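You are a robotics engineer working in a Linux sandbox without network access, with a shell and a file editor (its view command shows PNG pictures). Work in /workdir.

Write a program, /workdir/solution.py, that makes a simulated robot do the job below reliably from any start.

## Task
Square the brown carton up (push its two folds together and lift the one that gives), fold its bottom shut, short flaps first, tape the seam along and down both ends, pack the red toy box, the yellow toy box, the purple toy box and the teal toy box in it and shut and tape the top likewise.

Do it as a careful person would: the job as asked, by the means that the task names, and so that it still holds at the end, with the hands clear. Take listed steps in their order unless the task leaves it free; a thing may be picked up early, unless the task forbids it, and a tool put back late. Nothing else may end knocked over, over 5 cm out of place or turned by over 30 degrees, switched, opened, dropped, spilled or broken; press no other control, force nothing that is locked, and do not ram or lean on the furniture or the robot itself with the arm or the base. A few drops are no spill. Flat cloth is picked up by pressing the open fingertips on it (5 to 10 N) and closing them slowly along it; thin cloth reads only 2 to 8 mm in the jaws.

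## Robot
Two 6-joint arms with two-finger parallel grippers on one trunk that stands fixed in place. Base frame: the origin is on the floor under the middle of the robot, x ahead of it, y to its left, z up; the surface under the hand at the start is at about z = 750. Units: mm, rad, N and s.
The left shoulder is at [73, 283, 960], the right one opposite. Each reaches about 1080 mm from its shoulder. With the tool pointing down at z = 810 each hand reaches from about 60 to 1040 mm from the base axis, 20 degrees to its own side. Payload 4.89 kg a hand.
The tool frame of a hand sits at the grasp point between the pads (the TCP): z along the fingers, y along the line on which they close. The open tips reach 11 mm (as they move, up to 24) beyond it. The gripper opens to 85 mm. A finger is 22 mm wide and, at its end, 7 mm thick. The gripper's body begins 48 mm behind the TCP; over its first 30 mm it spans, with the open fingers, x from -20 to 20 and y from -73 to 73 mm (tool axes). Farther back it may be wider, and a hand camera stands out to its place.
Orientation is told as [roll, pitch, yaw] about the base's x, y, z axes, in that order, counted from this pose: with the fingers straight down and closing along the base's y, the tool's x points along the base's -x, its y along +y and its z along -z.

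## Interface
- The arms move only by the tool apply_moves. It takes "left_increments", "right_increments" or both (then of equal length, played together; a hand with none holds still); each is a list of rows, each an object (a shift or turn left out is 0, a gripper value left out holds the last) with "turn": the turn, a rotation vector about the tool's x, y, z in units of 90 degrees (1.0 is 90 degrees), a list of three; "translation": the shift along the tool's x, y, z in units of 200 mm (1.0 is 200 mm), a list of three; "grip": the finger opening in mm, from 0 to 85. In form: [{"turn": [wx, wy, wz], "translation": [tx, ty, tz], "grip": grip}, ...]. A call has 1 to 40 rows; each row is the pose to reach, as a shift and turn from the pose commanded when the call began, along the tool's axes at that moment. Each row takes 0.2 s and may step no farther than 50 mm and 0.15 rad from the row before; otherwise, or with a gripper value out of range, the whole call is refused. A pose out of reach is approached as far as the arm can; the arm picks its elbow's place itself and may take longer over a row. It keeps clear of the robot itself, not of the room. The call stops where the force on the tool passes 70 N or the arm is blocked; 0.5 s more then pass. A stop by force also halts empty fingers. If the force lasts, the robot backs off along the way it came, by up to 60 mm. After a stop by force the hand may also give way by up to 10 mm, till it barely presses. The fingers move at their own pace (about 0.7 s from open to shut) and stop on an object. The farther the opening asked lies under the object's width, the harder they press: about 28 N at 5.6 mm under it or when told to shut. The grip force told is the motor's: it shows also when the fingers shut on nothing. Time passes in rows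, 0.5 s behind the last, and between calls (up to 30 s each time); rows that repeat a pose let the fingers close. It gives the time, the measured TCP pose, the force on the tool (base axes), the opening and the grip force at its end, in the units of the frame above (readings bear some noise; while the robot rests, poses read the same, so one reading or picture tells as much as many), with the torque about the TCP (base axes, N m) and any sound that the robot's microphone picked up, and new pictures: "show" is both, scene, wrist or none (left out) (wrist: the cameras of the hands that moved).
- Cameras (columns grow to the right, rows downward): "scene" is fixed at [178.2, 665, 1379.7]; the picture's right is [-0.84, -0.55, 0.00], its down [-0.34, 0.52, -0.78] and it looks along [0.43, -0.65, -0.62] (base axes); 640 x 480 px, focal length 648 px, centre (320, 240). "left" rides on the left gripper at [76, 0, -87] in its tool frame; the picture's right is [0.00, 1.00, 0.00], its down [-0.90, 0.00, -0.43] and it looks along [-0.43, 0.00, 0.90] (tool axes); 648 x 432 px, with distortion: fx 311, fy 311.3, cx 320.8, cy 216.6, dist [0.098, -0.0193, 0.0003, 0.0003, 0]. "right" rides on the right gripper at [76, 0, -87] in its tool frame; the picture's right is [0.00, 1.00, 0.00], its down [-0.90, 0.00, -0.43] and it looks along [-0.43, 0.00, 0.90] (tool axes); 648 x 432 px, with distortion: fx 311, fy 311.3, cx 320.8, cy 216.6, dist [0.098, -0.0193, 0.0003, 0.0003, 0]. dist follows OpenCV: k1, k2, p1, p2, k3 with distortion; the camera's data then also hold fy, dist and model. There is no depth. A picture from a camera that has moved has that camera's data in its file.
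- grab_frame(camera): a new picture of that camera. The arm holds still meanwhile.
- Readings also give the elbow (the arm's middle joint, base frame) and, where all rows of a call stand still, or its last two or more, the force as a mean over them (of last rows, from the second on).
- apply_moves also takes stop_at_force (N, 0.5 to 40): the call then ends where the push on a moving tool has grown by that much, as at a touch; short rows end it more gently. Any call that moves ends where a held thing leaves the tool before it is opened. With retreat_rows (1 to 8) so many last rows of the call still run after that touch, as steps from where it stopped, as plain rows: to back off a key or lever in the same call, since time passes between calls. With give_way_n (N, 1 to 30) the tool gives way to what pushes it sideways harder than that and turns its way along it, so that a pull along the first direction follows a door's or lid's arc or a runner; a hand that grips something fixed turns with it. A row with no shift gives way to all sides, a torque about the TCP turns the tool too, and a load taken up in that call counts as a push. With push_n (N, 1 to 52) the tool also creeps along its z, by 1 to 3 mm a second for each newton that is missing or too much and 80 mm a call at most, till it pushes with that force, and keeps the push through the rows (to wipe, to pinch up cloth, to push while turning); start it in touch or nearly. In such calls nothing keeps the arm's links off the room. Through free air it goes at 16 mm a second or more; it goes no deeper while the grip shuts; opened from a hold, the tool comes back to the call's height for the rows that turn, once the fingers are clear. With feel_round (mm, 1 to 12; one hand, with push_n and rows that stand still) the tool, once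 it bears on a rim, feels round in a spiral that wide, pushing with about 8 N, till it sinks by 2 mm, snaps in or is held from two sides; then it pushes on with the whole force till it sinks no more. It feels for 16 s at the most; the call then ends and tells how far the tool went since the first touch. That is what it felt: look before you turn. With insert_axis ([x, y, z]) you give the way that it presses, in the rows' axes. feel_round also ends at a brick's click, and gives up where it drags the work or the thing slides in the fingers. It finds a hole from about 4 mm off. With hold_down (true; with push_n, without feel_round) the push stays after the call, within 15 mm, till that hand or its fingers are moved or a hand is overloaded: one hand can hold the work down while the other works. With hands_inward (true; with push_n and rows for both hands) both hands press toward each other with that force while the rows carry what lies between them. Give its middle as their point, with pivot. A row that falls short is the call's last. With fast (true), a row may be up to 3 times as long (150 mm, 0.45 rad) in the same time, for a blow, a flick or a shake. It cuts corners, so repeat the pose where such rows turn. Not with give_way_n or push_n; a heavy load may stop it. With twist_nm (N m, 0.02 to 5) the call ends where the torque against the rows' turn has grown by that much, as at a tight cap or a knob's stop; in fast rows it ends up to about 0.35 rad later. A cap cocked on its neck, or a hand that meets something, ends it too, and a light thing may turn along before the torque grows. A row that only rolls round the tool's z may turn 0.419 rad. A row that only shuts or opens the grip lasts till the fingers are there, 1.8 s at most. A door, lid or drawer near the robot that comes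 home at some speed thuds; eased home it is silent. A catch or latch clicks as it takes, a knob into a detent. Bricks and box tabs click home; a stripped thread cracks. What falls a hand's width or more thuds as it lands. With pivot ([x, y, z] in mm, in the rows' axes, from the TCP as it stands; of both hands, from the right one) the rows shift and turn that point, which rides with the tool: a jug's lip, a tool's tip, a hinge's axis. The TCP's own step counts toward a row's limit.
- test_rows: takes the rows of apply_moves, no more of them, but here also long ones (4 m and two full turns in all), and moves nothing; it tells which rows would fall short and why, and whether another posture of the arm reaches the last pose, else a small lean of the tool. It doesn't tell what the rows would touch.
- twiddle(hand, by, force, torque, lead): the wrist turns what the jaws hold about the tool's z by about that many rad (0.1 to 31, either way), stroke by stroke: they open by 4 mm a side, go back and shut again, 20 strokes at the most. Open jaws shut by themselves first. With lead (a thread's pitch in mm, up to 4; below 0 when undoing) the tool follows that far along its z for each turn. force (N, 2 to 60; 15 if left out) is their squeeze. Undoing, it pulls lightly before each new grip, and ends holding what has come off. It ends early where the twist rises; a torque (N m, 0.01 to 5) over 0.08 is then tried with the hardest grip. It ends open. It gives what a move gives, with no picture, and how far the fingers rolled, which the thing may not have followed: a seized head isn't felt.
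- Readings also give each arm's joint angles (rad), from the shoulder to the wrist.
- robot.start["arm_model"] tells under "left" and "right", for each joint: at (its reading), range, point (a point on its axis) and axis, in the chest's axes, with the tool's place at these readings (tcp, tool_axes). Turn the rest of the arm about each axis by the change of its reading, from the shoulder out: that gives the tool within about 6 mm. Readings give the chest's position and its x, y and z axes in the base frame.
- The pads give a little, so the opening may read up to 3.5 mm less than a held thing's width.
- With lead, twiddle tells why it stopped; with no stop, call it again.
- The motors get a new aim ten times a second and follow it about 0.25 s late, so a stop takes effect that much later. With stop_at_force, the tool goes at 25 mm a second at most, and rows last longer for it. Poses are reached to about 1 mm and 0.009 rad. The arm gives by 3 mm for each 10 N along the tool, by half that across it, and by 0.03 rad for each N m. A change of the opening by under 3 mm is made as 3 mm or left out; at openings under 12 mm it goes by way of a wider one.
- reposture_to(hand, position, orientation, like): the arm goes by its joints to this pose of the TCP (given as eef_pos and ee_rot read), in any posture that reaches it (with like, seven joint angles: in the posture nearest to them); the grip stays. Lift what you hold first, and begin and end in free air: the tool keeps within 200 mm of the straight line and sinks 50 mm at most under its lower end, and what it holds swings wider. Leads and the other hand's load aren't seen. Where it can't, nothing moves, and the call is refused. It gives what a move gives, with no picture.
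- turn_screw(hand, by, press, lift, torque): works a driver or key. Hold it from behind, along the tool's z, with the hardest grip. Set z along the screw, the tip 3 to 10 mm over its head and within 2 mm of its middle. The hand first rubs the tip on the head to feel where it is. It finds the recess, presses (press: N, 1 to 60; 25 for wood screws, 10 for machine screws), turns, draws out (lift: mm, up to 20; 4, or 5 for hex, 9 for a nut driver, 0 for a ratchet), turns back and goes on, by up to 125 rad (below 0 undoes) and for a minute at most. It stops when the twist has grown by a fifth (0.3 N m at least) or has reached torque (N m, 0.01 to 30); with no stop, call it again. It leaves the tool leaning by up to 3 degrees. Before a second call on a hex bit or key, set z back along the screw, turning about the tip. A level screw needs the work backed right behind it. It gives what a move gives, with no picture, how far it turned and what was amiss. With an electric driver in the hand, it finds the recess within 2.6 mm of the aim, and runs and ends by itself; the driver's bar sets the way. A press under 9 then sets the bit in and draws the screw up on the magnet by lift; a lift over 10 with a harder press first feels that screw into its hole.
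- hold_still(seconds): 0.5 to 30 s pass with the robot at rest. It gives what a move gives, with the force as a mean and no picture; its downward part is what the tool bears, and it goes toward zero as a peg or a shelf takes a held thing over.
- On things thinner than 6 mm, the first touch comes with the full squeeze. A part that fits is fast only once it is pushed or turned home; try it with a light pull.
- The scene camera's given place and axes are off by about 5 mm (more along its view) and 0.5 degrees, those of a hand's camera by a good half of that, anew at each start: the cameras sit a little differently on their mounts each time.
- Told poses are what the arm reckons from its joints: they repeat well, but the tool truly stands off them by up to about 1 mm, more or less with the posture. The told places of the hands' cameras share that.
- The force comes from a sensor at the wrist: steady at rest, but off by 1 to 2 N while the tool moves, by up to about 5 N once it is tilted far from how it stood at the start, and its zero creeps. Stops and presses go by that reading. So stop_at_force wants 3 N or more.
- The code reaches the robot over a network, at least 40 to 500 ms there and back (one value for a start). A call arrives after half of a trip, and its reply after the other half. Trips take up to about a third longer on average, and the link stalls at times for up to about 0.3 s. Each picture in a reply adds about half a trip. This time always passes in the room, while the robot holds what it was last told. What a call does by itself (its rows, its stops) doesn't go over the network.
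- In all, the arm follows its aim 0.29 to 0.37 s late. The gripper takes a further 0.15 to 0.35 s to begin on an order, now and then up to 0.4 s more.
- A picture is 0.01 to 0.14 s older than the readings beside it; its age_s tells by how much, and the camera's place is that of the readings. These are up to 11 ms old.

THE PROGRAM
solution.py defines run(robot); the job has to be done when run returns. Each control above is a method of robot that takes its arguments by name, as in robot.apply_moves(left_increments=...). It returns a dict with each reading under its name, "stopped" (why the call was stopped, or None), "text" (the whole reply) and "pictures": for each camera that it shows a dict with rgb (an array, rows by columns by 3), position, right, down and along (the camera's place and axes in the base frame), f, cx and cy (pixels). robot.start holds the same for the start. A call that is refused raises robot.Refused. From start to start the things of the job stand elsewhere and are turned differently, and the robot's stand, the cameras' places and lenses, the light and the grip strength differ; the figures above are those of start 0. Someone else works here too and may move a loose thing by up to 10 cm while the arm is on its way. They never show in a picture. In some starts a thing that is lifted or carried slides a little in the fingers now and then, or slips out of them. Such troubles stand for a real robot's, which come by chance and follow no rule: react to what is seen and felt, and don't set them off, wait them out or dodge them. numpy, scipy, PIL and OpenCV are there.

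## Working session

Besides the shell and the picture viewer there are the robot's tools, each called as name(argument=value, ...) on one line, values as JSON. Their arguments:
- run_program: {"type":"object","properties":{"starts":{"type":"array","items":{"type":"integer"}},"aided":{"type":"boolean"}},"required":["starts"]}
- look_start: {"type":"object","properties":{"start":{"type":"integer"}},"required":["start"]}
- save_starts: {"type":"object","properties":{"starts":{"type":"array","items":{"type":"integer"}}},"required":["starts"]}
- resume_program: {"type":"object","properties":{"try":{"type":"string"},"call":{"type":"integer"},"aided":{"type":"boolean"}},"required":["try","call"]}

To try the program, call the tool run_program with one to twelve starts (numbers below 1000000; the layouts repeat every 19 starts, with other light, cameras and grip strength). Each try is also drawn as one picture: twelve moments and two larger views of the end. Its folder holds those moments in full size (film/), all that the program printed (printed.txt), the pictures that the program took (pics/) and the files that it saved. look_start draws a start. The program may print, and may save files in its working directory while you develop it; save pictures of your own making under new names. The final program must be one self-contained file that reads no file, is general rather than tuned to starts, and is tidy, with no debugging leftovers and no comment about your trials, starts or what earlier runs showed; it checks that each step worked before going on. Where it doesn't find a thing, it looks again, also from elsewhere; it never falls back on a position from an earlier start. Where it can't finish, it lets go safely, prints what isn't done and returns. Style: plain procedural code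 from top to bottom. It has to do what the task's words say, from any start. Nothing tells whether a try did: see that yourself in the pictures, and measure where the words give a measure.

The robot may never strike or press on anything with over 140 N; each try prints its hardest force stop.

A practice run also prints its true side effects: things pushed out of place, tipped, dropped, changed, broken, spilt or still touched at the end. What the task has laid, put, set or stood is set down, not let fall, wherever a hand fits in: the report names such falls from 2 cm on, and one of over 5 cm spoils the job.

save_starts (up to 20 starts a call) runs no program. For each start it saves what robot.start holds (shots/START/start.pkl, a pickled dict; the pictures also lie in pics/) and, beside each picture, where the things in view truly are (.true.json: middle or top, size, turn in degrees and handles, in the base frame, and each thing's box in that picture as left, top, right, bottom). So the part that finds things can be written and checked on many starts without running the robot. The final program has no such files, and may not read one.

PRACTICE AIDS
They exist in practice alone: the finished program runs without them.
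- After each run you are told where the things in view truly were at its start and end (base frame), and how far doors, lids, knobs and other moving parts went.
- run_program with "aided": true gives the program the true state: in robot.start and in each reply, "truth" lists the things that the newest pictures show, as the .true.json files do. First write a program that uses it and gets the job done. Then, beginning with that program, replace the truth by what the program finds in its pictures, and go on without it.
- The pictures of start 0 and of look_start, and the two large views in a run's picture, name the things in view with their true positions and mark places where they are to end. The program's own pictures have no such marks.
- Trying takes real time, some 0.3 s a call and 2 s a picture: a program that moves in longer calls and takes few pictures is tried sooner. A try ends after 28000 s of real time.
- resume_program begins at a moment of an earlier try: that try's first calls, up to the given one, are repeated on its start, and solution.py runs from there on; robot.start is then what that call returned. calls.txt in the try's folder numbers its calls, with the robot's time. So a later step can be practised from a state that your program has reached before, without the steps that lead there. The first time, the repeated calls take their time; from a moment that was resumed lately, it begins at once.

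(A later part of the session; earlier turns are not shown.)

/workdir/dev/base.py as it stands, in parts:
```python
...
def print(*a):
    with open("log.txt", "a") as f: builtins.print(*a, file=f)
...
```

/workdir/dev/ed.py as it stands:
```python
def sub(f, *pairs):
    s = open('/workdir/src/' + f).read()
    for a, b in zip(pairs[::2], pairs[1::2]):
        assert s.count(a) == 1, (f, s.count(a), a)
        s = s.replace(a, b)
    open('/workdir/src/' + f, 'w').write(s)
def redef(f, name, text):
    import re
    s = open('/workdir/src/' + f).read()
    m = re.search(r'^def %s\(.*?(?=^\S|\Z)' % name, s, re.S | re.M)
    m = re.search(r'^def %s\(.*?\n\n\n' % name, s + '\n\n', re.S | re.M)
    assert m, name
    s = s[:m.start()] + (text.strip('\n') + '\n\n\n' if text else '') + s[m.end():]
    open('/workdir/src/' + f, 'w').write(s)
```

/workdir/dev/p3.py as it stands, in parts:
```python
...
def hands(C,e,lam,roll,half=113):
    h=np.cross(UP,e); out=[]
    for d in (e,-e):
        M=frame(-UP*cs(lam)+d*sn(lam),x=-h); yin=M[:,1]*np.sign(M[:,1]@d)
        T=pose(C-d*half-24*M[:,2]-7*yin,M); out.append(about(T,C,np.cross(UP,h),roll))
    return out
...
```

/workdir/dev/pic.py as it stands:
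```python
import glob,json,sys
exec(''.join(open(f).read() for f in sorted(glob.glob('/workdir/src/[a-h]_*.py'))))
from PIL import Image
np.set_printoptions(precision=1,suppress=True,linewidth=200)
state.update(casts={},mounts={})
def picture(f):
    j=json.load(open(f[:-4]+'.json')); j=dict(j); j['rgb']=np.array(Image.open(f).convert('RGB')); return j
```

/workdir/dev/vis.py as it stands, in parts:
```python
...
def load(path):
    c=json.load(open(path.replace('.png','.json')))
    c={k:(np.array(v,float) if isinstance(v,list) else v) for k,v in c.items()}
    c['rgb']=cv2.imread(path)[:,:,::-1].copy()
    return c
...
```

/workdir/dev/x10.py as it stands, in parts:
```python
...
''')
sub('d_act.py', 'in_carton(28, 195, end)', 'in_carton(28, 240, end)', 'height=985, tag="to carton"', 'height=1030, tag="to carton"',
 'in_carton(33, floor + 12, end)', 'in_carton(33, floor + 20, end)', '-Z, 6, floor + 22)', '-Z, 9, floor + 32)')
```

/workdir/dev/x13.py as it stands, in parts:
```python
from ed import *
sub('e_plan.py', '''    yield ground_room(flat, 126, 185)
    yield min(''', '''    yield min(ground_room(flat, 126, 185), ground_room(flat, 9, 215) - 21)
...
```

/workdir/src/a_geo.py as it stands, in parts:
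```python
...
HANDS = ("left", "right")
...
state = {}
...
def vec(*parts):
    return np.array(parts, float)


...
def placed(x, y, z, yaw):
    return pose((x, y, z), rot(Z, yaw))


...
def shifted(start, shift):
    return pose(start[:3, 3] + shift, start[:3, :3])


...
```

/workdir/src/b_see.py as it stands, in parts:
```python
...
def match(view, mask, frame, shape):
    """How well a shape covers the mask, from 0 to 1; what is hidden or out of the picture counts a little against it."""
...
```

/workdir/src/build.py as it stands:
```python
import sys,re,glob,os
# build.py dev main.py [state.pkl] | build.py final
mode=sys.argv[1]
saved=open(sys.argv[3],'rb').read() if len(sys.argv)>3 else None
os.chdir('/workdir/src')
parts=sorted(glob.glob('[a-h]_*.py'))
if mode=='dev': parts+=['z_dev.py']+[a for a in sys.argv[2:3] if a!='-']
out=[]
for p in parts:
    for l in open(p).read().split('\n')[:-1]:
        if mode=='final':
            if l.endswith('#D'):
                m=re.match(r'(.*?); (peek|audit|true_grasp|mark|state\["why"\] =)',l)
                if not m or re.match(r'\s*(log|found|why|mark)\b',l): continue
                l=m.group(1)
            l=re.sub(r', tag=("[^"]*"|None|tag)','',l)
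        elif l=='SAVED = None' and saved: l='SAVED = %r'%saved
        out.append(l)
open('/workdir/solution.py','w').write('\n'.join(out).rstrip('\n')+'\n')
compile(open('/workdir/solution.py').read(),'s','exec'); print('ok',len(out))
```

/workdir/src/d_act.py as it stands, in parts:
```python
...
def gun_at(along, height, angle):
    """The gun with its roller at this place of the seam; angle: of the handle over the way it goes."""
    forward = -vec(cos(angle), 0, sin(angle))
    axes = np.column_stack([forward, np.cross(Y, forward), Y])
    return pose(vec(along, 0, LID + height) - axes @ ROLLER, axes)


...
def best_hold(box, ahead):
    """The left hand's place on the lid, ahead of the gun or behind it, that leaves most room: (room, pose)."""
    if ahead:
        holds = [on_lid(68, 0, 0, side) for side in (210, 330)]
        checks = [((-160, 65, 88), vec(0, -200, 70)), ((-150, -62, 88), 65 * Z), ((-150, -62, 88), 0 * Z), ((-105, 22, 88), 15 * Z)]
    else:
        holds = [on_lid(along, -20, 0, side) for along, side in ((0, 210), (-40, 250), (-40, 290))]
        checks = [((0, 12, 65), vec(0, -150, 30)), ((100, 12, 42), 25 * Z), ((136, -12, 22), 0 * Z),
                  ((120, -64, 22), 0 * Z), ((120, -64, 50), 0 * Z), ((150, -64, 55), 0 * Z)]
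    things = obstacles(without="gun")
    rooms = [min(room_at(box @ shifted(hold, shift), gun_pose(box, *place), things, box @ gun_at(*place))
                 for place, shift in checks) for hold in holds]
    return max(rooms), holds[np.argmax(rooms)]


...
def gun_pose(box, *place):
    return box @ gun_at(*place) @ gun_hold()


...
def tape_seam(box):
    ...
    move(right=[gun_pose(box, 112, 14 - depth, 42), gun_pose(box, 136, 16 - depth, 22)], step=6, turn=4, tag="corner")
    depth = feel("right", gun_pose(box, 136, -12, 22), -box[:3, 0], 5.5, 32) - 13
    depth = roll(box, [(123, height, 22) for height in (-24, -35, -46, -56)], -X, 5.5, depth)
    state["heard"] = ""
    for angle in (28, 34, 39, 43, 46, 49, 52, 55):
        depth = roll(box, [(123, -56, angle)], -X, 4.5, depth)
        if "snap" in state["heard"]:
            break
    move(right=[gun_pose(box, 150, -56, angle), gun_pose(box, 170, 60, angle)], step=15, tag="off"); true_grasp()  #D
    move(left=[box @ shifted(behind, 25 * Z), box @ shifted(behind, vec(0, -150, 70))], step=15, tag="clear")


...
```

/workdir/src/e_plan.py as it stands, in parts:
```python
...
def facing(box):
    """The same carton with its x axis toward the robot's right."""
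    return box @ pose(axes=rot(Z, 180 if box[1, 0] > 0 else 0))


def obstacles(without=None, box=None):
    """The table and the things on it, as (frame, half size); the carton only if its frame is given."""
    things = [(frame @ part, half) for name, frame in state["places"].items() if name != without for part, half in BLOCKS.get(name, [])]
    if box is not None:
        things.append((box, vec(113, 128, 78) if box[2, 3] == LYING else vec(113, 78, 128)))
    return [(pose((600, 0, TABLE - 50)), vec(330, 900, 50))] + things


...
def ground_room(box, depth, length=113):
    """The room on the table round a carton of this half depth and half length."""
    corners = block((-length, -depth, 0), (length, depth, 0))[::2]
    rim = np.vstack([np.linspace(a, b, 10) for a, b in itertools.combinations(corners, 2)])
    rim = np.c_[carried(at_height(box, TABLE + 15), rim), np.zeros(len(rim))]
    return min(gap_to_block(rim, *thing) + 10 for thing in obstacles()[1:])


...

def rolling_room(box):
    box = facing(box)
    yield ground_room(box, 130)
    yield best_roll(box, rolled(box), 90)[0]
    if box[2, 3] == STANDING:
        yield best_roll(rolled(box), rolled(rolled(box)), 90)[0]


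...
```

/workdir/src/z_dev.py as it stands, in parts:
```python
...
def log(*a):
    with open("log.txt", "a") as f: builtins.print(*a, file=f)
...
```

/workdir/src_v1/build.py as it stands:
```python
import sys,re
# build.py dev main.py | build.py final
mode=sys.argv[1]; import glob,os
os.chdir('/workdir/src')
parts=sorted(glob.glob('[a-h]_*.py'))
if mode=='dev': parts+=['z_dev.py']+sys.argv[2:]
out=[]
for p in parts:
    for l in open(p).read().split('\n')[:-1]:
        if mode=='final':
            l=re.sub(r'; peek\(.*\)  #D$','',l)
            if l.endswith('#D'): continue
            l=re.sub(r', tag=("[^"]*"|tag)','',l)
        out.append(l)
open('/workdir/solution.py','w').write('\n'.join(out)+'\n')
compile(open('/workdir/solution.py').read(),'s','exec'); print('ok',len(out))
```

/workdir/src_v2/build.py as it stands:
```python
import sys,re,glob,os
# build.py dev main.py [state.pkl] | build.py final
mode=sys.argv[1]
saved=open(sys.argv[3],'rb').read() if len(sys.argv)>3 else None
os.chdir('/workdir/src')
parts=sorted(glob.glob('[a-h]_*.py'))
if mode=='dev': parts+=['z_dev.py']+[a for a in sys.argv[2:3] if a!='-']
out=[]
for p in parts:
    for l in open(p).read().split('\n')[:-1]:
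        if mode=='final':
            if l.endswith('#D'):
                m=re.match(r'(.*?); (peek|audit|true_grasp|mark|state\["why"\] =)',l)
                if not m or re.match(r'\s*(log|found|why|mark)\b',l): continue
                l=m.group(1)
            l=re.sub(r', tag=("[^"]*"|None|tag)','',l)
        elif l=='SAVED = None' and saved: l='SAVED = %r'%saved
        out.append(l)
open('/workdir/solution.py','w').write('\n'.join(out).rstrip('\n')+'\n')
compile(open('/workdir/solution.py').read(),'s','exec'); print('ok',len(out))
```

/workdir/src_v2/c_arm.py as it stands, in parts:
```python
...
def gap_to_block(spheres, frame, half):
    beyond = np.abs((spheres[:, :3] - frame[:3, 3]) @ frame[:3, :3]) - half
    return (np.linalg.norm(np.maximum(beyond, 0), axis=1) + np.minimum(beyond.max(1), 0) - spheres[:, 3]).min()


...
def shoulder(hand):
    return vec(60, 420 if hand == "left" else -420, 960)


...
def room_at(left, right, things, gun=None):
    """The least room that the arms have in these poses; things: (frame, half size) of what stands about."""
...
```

```bash
cd /workdir/dev; ls ../runs/074_start35/state_*; cat > m1.py <<'E'
from pic import *
import pickle
f=sorted(glob.glob('../runs/074_start35/state_*.pkl'),key=lambda s:int(s.split('_')[-1][:-4]))[-3]
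state.update(pickle.load(open(f,'rb'))); print(f,state['barred'])
box=placed(681.5,-120.8,803,135); r,hold=best_hold(box,False); print(r,(box@hold)[:3,3])
things=obstacles(without='gun')
for sh in (0*Z,vec(0,-150,70),25*Z):
  for pl in ((123,-56,49),(150,-56,49),(160,0,49),(170,60,49),(170,60,55),(150,60,49),(150,40,40),(150,40,55)):
    print(sh,pl,'%.0f'%room_at(box@shifted(hold,sh),gun_pose(box,*pl),things,box@gun_at(*pl)),state['why'],gun_pose(box,*pl)[:3,3])
E
python3 m1.py
```

```text
../runs/074_start35/state_150.pkl
../runs/074_start35/state_17.pkl
../runs/074_start35/state_251.pkl
../runs/074_start35/state_254.pkl
../runs/074_start35/state_304.pkl
../runs/074_start35/state_348.pkl
../runs/074_start35/state_400.pkl
../runs/074_start35/state_437.pkl
../runs/074_start35/state_483.pkl
../runs/074_start35/state_540.pkl
../runs/074_start35/state_649.pkl
../runs/074_start35/state_652.pkl
../runs/074_start35/state_67.pkl
../runs/074_start35/state_95.pkl
../runs/074_start35/state_540.pkl {'left': [], 'right': []}
16.83449083691646 [ 722.4 -138.1  871.1]
[0. 0. 0.] (123, -56, 49) 46 thing0 [517.8  48.2 979.4]
[0. 0. 0.] (150, -56, 49) 46 thing0 [498.7  67.3 979.4]
[0. 0. 0.] (160, 0, 49) 25 arms [ 491.7   74.3 1035.4]
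[0. 0. 0.] (170, 60, 49) -3 arms [ 484.6   81.4 1095.4]
[0. 0. 0.] (170, 60, 55) 27 arms [ 498.3   67.7 1106.1]
[0. 0. 0.] (150, 60, 49) 16 arms [ 498.7   67.3 1095.4]
[0. 0. 0.] (150, 40, 40) -3 arms [ 479.9   86.1 1055.6]
[0. 0. 0.] (150, 40, 55) 35 arms [ 512.4   53.6 1086.1]
[   0. -150.   70.] (123, -56, 49) 11 Lfar [517.8  48.2 979.4]
[   0. -150.   70.] (150, -56, 49) 11 Lfar [498.7  67.3 979.4]
[   0. -150.   70.] (160, 0, 49) -7 arms [ 491.7   74.3 1035.4]
[   0. -150.   70.] (170, 60, 49) 7 arms [ 484.6   81.4 1095.4]
[   0. -150.   70.] (170, 60, 55) 11 Lfar [ 498.3   67.7 1106.1]
[   0. -150.   70.] (150, 60, 49) 11 Lfar [ 498.7   67.3 1095.4]
[   0. -150.   70.] (150, 40, 40) -28 arms [ 479.9   86.1 1055.6]
[   0. -150.   70.] (150, 40, 55) 11 Lfar [ 512.4   53.6 1086.1]
[ 0.  0. 25.] (123, -56, 49) 46 thing0 [517.8  48.2 979.4]
[ 0.  0. 25.] (150, -56, 49) 46 thing0 [498.7  67.3 979.4]
[ 0.  0. 25.] (160, 0, 49) 33 arms [ 491.7   74.3 1035.4]
[ 0.  0. 25.] (170, 60, 49) 2 arms [ 484.6   81.4 1095.4]
[ 0.  0. 25.] (170, 60, 55) 31 arms [ 498.3   67.7 1106.1]
[ 0.  0. 25.] (150, 60, 49) 21 arms [ 498.7   67.3 1095.4]
[ 0.  0. 25.] (150, 40, 40) 5 arms [ 479.9   86.1 1055.6]
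[ 0.  0. 25.] (150, 40, 55) 45 arms [ 512.4   53.6 1086.1]
```

```bash
cd /workdir/dev; cat > x14.py <<'E'
from ed import *
sub('e_plan.py', '''def rolling_room(box):
    box = facing(box)
    yield ground_room(box, 130)
''', '''def rolling_room(box):
    """The room for the flaps to swing past the things and the shoulders, and for the hands."""
    box = facing(box)
    yield ground_room(box, 130)
    yield gap_to_block(np.array([(*shoulder(hand), 205) for hand in HANDS]), box, vec(113, 150, 150))
''')
sub('d_act.py', 'gun_pose(box, 170, 60, angle)]', 'gun_pose(box, 150, 50, 55)]',
 '((150, -64, 55), 0 * Z)]', '((150, -64, 55), 0 * Z), ((150, 50, 55), 0 * Z)]')
E
python3 x14.py; time python3 dry.py 0 v 2>&1 | sed 's/\[\(red\|yellow\|purple\|teal\|fold[12]\) [^]]*\]//g; s/tape[12]\/lean:-2arms//g' | tr -s ' ' | cut -c1-330
```

```text
0 (39s): [sq -1] [roll1 20@514,-285,-100] [roll2 33@494,-225,-80] 
1 (31s): [sq 12] [roll1 23@487,-235,-90] [roll2 37@467,-215,-80] 
2 (38s): [sq 9] [roll1 20@475,-345,-90] [roll2 31@475,-325,-90] 
3 (60s): [sq 3] [roll1 30@674,-164,-80] [tape1 27@654,-144,150] [roll2 16@674,-204,-70] [roll3 22@674,-204,-70] yellow/over toy:-4thing7 [tape2 17@674,-144,135]
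4 (38s): [sq 9] [roll1 20@402,-214,-80] [roll2 14@482,-174,-90] [roll3 18@482,-174,-90] 
5 (24s): [sq 9] [roll1 20@468,-220,-90] [roll2 21@448,-180,-80] [roll3 25@448,-180,-80] 
6 (30s): [sq 10] [roll1 21@507,-129,-90] [roll2 24@467,-129,-80] 
7 (24s): [sq 4] [roll1 20@481,-172,-90] [roll2 31@441,-112,-70] 
8 (31s): [sq 8] [roll1 26@387,-178,-70] [roll2 17@387,-178,-70] [roll3 21@387,-178,-70] 
9 (38s): [sq 25] [roll1 46@406,-153,-80] [roll2 34@386,-153,-70] 
10 (40s): [sq 4] [roll1 20@401,-245,-70] [tape1 18@461,-305,-120] [roll2 20@401,-225,-70] [roll3 24@401,-225,110] 
11 (36s): [sq 9] [roll1 20@585,-183,-90] [roll2 26@565,-163,-80] 
12 (31s): [sq 9] [roll1 20@461,-99,-70] [roll2 25@461,-79,-70] 
13 (49s): [sq 9] [roll1 20@421,-139,-80] [roll2 30@501,-99,-90] 
14 (26s): [sq 12] [roll1 23@537,-335,-90] [roll2 36@537,-295,-90] 
15 (37s): [sq 14] [roll1 37@520,-300,-55] [roll2 24@560,-260,-80] 
16 (67s): [sq -90] [sq 31@794,-213,-70] DRAG [roll1 19@754,-213,-90] fold1/over short:-1Rfar [tape1 23@674,-193,150] [roll2 15@734,-133,-80] [roll3 20@734,-133,100] [tape2 19@694,-93,135]
17 (31s): [sq -0] [roll1 32@495,-306,-90] [roll2 34@575,-246,-100] 
18 (28s): [sq -18] [sq 20@412,-182,-60] DRAG [roll1 36@432,-182,-80] [roll2 34@392,-162,-70] 
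real	6m1.832s
user	11m35.781s
sys	0m0.085s
```

```bash
cd /workdir/runs; python3 - <<'E'
import glob,re
n=0
for f in sorted(glob.glob('0[5-9]*/log.txt')):
    L=open(f).read().split('\n'); lift=None; inj=False
    for i,l in enumerate(L):
        m=re.match(r'#(\d+) t(\d+) ([a-zA-Z ]*) \|',l)
        if 'INJECTED' in l: inj=True
        if m and m[3].strip()=='shut': lift=int(m[2])
        if m and 'held thing left' in l and not inj:
            nxt=' '.join(L[i+1:i+4])
            print(f.split('/')[0],m[3],'+%ds'%(int(m[2])-(lift or 0)),re.findall(r'\| ([LR] [-\d,]*).*?(w\d+)',l),'SLIP '+re.findall('the (.*?) slipped',nxt)[0] if 'slipped' in nxt else 'slide')
E
```

```text
051_start1 left off +262s [('L 468,-198,964', 'w85')] slide
052_start1 left off +261s [('L 468,-199,963', 'w85')] slide
053_start1 left off +264s [('L 468,-198,964', 'w85')] slide
054_start1 left off +264s [('L 468,-199,964', 'w85')] slide
058_start0 left away +84s [('L 532,-133,886', 'w0')] slide
058_start0 over +88s [('R 506,-371,889', 'w44')] slide
058_start0 left off +54s [('L 515,-159,963', 'w85')] slide
060_start0  +325s [('L 508,-172,951', 'w85')] slide
062_start0 left away +84s [('L 528,-152,860', 'w0')] slide
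062_start0 left away +85s [('L 528,-150,863', 'w0')] slide
062_start3 left away +88s [('L 769,-118,824', 'w0')] slide
063_start0 left away +86s [('L 530,-140,875', 'w0')] slide
063_start0 left off +53s [('L 517,-180,964', 'w85')] slide
063_start0 lift +4s [('R 463,-598,950', 'w0')] SLIP tape gun
063_start0 left off +55s [('L 532,-232,889', 'w85')] slide
063_start2 left away +97s [('L 461,-236,828', 'w0')] slide
063_start2 left off +64s [('L 502,-256,963', 'w85')] slide
063_start3 left away +93s [('L 767,-111,833', 'w0')] slide
063_start3 over +98s [('R 811,-284,879', 'w44')] slide
063_start4 left away +137s [('L 362,-128,824', 'w0')] slide
064_start13 left away +98s [('L 407,-32,828', 'w0')] slide
064_start13 left off +74s [('L 374,-186,964', 'w85')] slide
064_start16 left away +123s [('L 761,-97,824', 'w0')] slide
064_start16 left off +57s [('L 629,-150,963', 'w85')] slide
064_start16 left off +56s [('L 608,-114,890', 'w85')] slide
064_start2 left away +99s [('L 457,-202,870', 'w0')] slide
064_start2 left off +62s [('L 499,-262,963', 'w85')] slide
064_start2 left off +66s [('L 421,-387,891', 'w85')] slide
064_start4 left away +140s [('L 362,-128,824', 'w0')] slide
065_start10 left away +107s [('L 340,-144,823', 'w0')] slide
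065_start10 left off +85s [('L 415,-355,964', 'w85')] slide
065_start10 left off +73s [('L 367,-125,891', 'w85')] slide
065_start12 left away +90s [('L 422,12,841', 'w0')] slide
065_start12 to level +6s [('L 321,580,1160', 'w0'), ('R 426,-547,1033', 'w0')] SLIP tape gun
065_start3 left away +95s [('L 769,-114,828', 'w0')] slide
065_start3 left off +57s [('L 601,-98,964', 'w85')] slide
065_start3 over place +135s [('R 893,-419,1147', 'w0')] SLIP tape gun
065_start3 over carton +4s [('L 524,155,985', 'w45')] SLIP teal toy box
065_start3 left off +57s [('L 602,-84,890', 'w85')] slide
065_start4 left away +102s [('L 363,-128,824', 'w0')] slide
065_start4 left off +99s [('L 393,-292,964', 'w85')] slide
065_start4 left off +87s [('L 394,-293,891', 'w85')] slide
065_start5 over +116s [('R 497,-309,896', 'w45')] slide
065_start5 left off +87s [('L 425,-275,964', 'w85')] slide
065_start5 over carton +6s [('L 402,-104,985', 'w45')] SLIP red toy box
065_start5 left off +83s [('L 428,-266,891', 'w85')] slide
065_start8 left away +86s [('L 387,-81,820', 'w0')] slide
065_start8 left off +78s [('L 403,-230,964', 'w85')] slide
065_start8 left off +71s [('L 425,-234,891', 'w85')] slide
072_start11 over +92s [('R 586,-289,894', 'w45')] slide
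072_start11 left off +61s [('L 537,-178,964', 'w85')] slide
072_start11 left off +60s [('L 478,-243,890', 'w85')] slide
072_start19 left away +152s [('L 525,-156,823', 'w0')] slide
072_start19 left off +66s [('L 548,-177,963', 'w85')] slide
072_start19 left off +67s [('L 466,-334,890', 'w85')] slide
072_start20 over +126s [('R 489,-298,880', 'w46')] slide
072_start25 left away +91s [('L 514,-21,824', 'w0')] slide
072_start25 left off +77s [('L 425,-221,964', 'w85')] slide
072_start25 left off +61s [('L 450,-184,890', 'w85')] slide
072_start26 left away +114s [('L 452,-66,823', 'w0')] slide
072_start26 left off +89s [('L 417,-229,963', 'w85')] slide
072_start26 left off +85s [('L 440,-233,890', 'w85')] slide
072_start9 over +107s [('R 378,-227,894', 'w45')] slide
072_start9 left off +95s [('L 410,-199,963', 'w85')] slide
072_start9 to carton +4s [('L 648,178,984', 'w45')] SLIP red toy box
072_start9 over place +29s [('L 536,202,1131', 'w44')] SLIP teal toy box
073_start12 left away +95s [('L 430,-7,820', 'w0')] slide
073_start12 left off +75s [('L 490,-175,964', 'w85')] slide
073_start12 left off +72s [('L 428,-163,891', 'w85')] slide
073_start14 left away +103s [('L 540,-221,833', 'w0')] slide
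073_start14 left off +67s [('L 527,-187,963', 'w85')] slide
073_start14 left off +66s [('L 493,-389,890', 'w85')] slide
073_start15 left away +108s [('L 480,-234,824', 'w0')] slide
073_start15 left off +66s [('L 528,-173,963', 'w85')] slide
073_start15 left off +68s [('L 488,-365,889', 'w85')] slide
073_start17 left away +110s [('L 510,-198,828', 'w0')] slide
073_start17 left off +67s [('L 508,-185,963', 'w85')] slide
073_start17 left off +71s [('L 469,-292,891', 'w85')] slide
073_start5 over +140s [('R 494,-297,890', 'w45')] slide
073_start5 left off +91s [('L 424,-276,964', 'w85')] slide
073_start5 left off +91s [('L 424,-275,890', 'w85')] slide
073_start9 left away +109s [('L 407,-44,817', 'w0')] slide
073_start9 left off +97s [('L 409,-198,964', 'w85')] slide
073_start9 left off +84s [('L 412,-219,890', 'w85')] slide
074_start22 left away +100s [('L 772,-122,824', 'w0')] slide
074_start22 left off +65s [('L 624,-99,963', 'w85')] slide
074_start22 left off +70s [('L 653,-77,890', 'w85')] slide
074_start29 left away +93s [('L 338,-137,832', 'w0')] slide
074_start29 over +98s [('R 365,-327,891', 'w45')] slide
074_start29 left away +125s [('L 351,-221,812', 'w0')] slide
074_start35 left away +150s [('L 764,-101,823', 'w0')] slide
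074_start35 left off +67s [('L 634,-130,964', 'w85')] slide
074_start35 left off +68s [('L 643,-67,890', 'w85')] slide
074_start36 left away +108s [('L 508,-201,824', 'w0')] slide
074_start36 left off +62s [('L 507,-174,964', 'w85')] slide
074_start36 to carton +3s [('L 560,74,967', 'w45')] SLIP purple toy box
074_start36 left off +65s [('L 484,-289,891', 'w85')] slide
074_start37 left away +150s [('L 433,-118,820', 'w0')] slide
074_start37 left off +80s [('L 406,-232,963', 'w85')] slide
074_start37 left off +75s [('L 410,-233,890', 'w85')] slide
074_start38 left away +96s [('L 529,-177,828', 'w0')] slide
074_start38 left off +59s [('L 546,-180,963', 'w85')] slide
074_start38 left off +59s [('L 465,-331,890', 'w85')] slide
```

```bash
cd /workdir/src; python3 build.py dev -
```

```text
ok 1787
```

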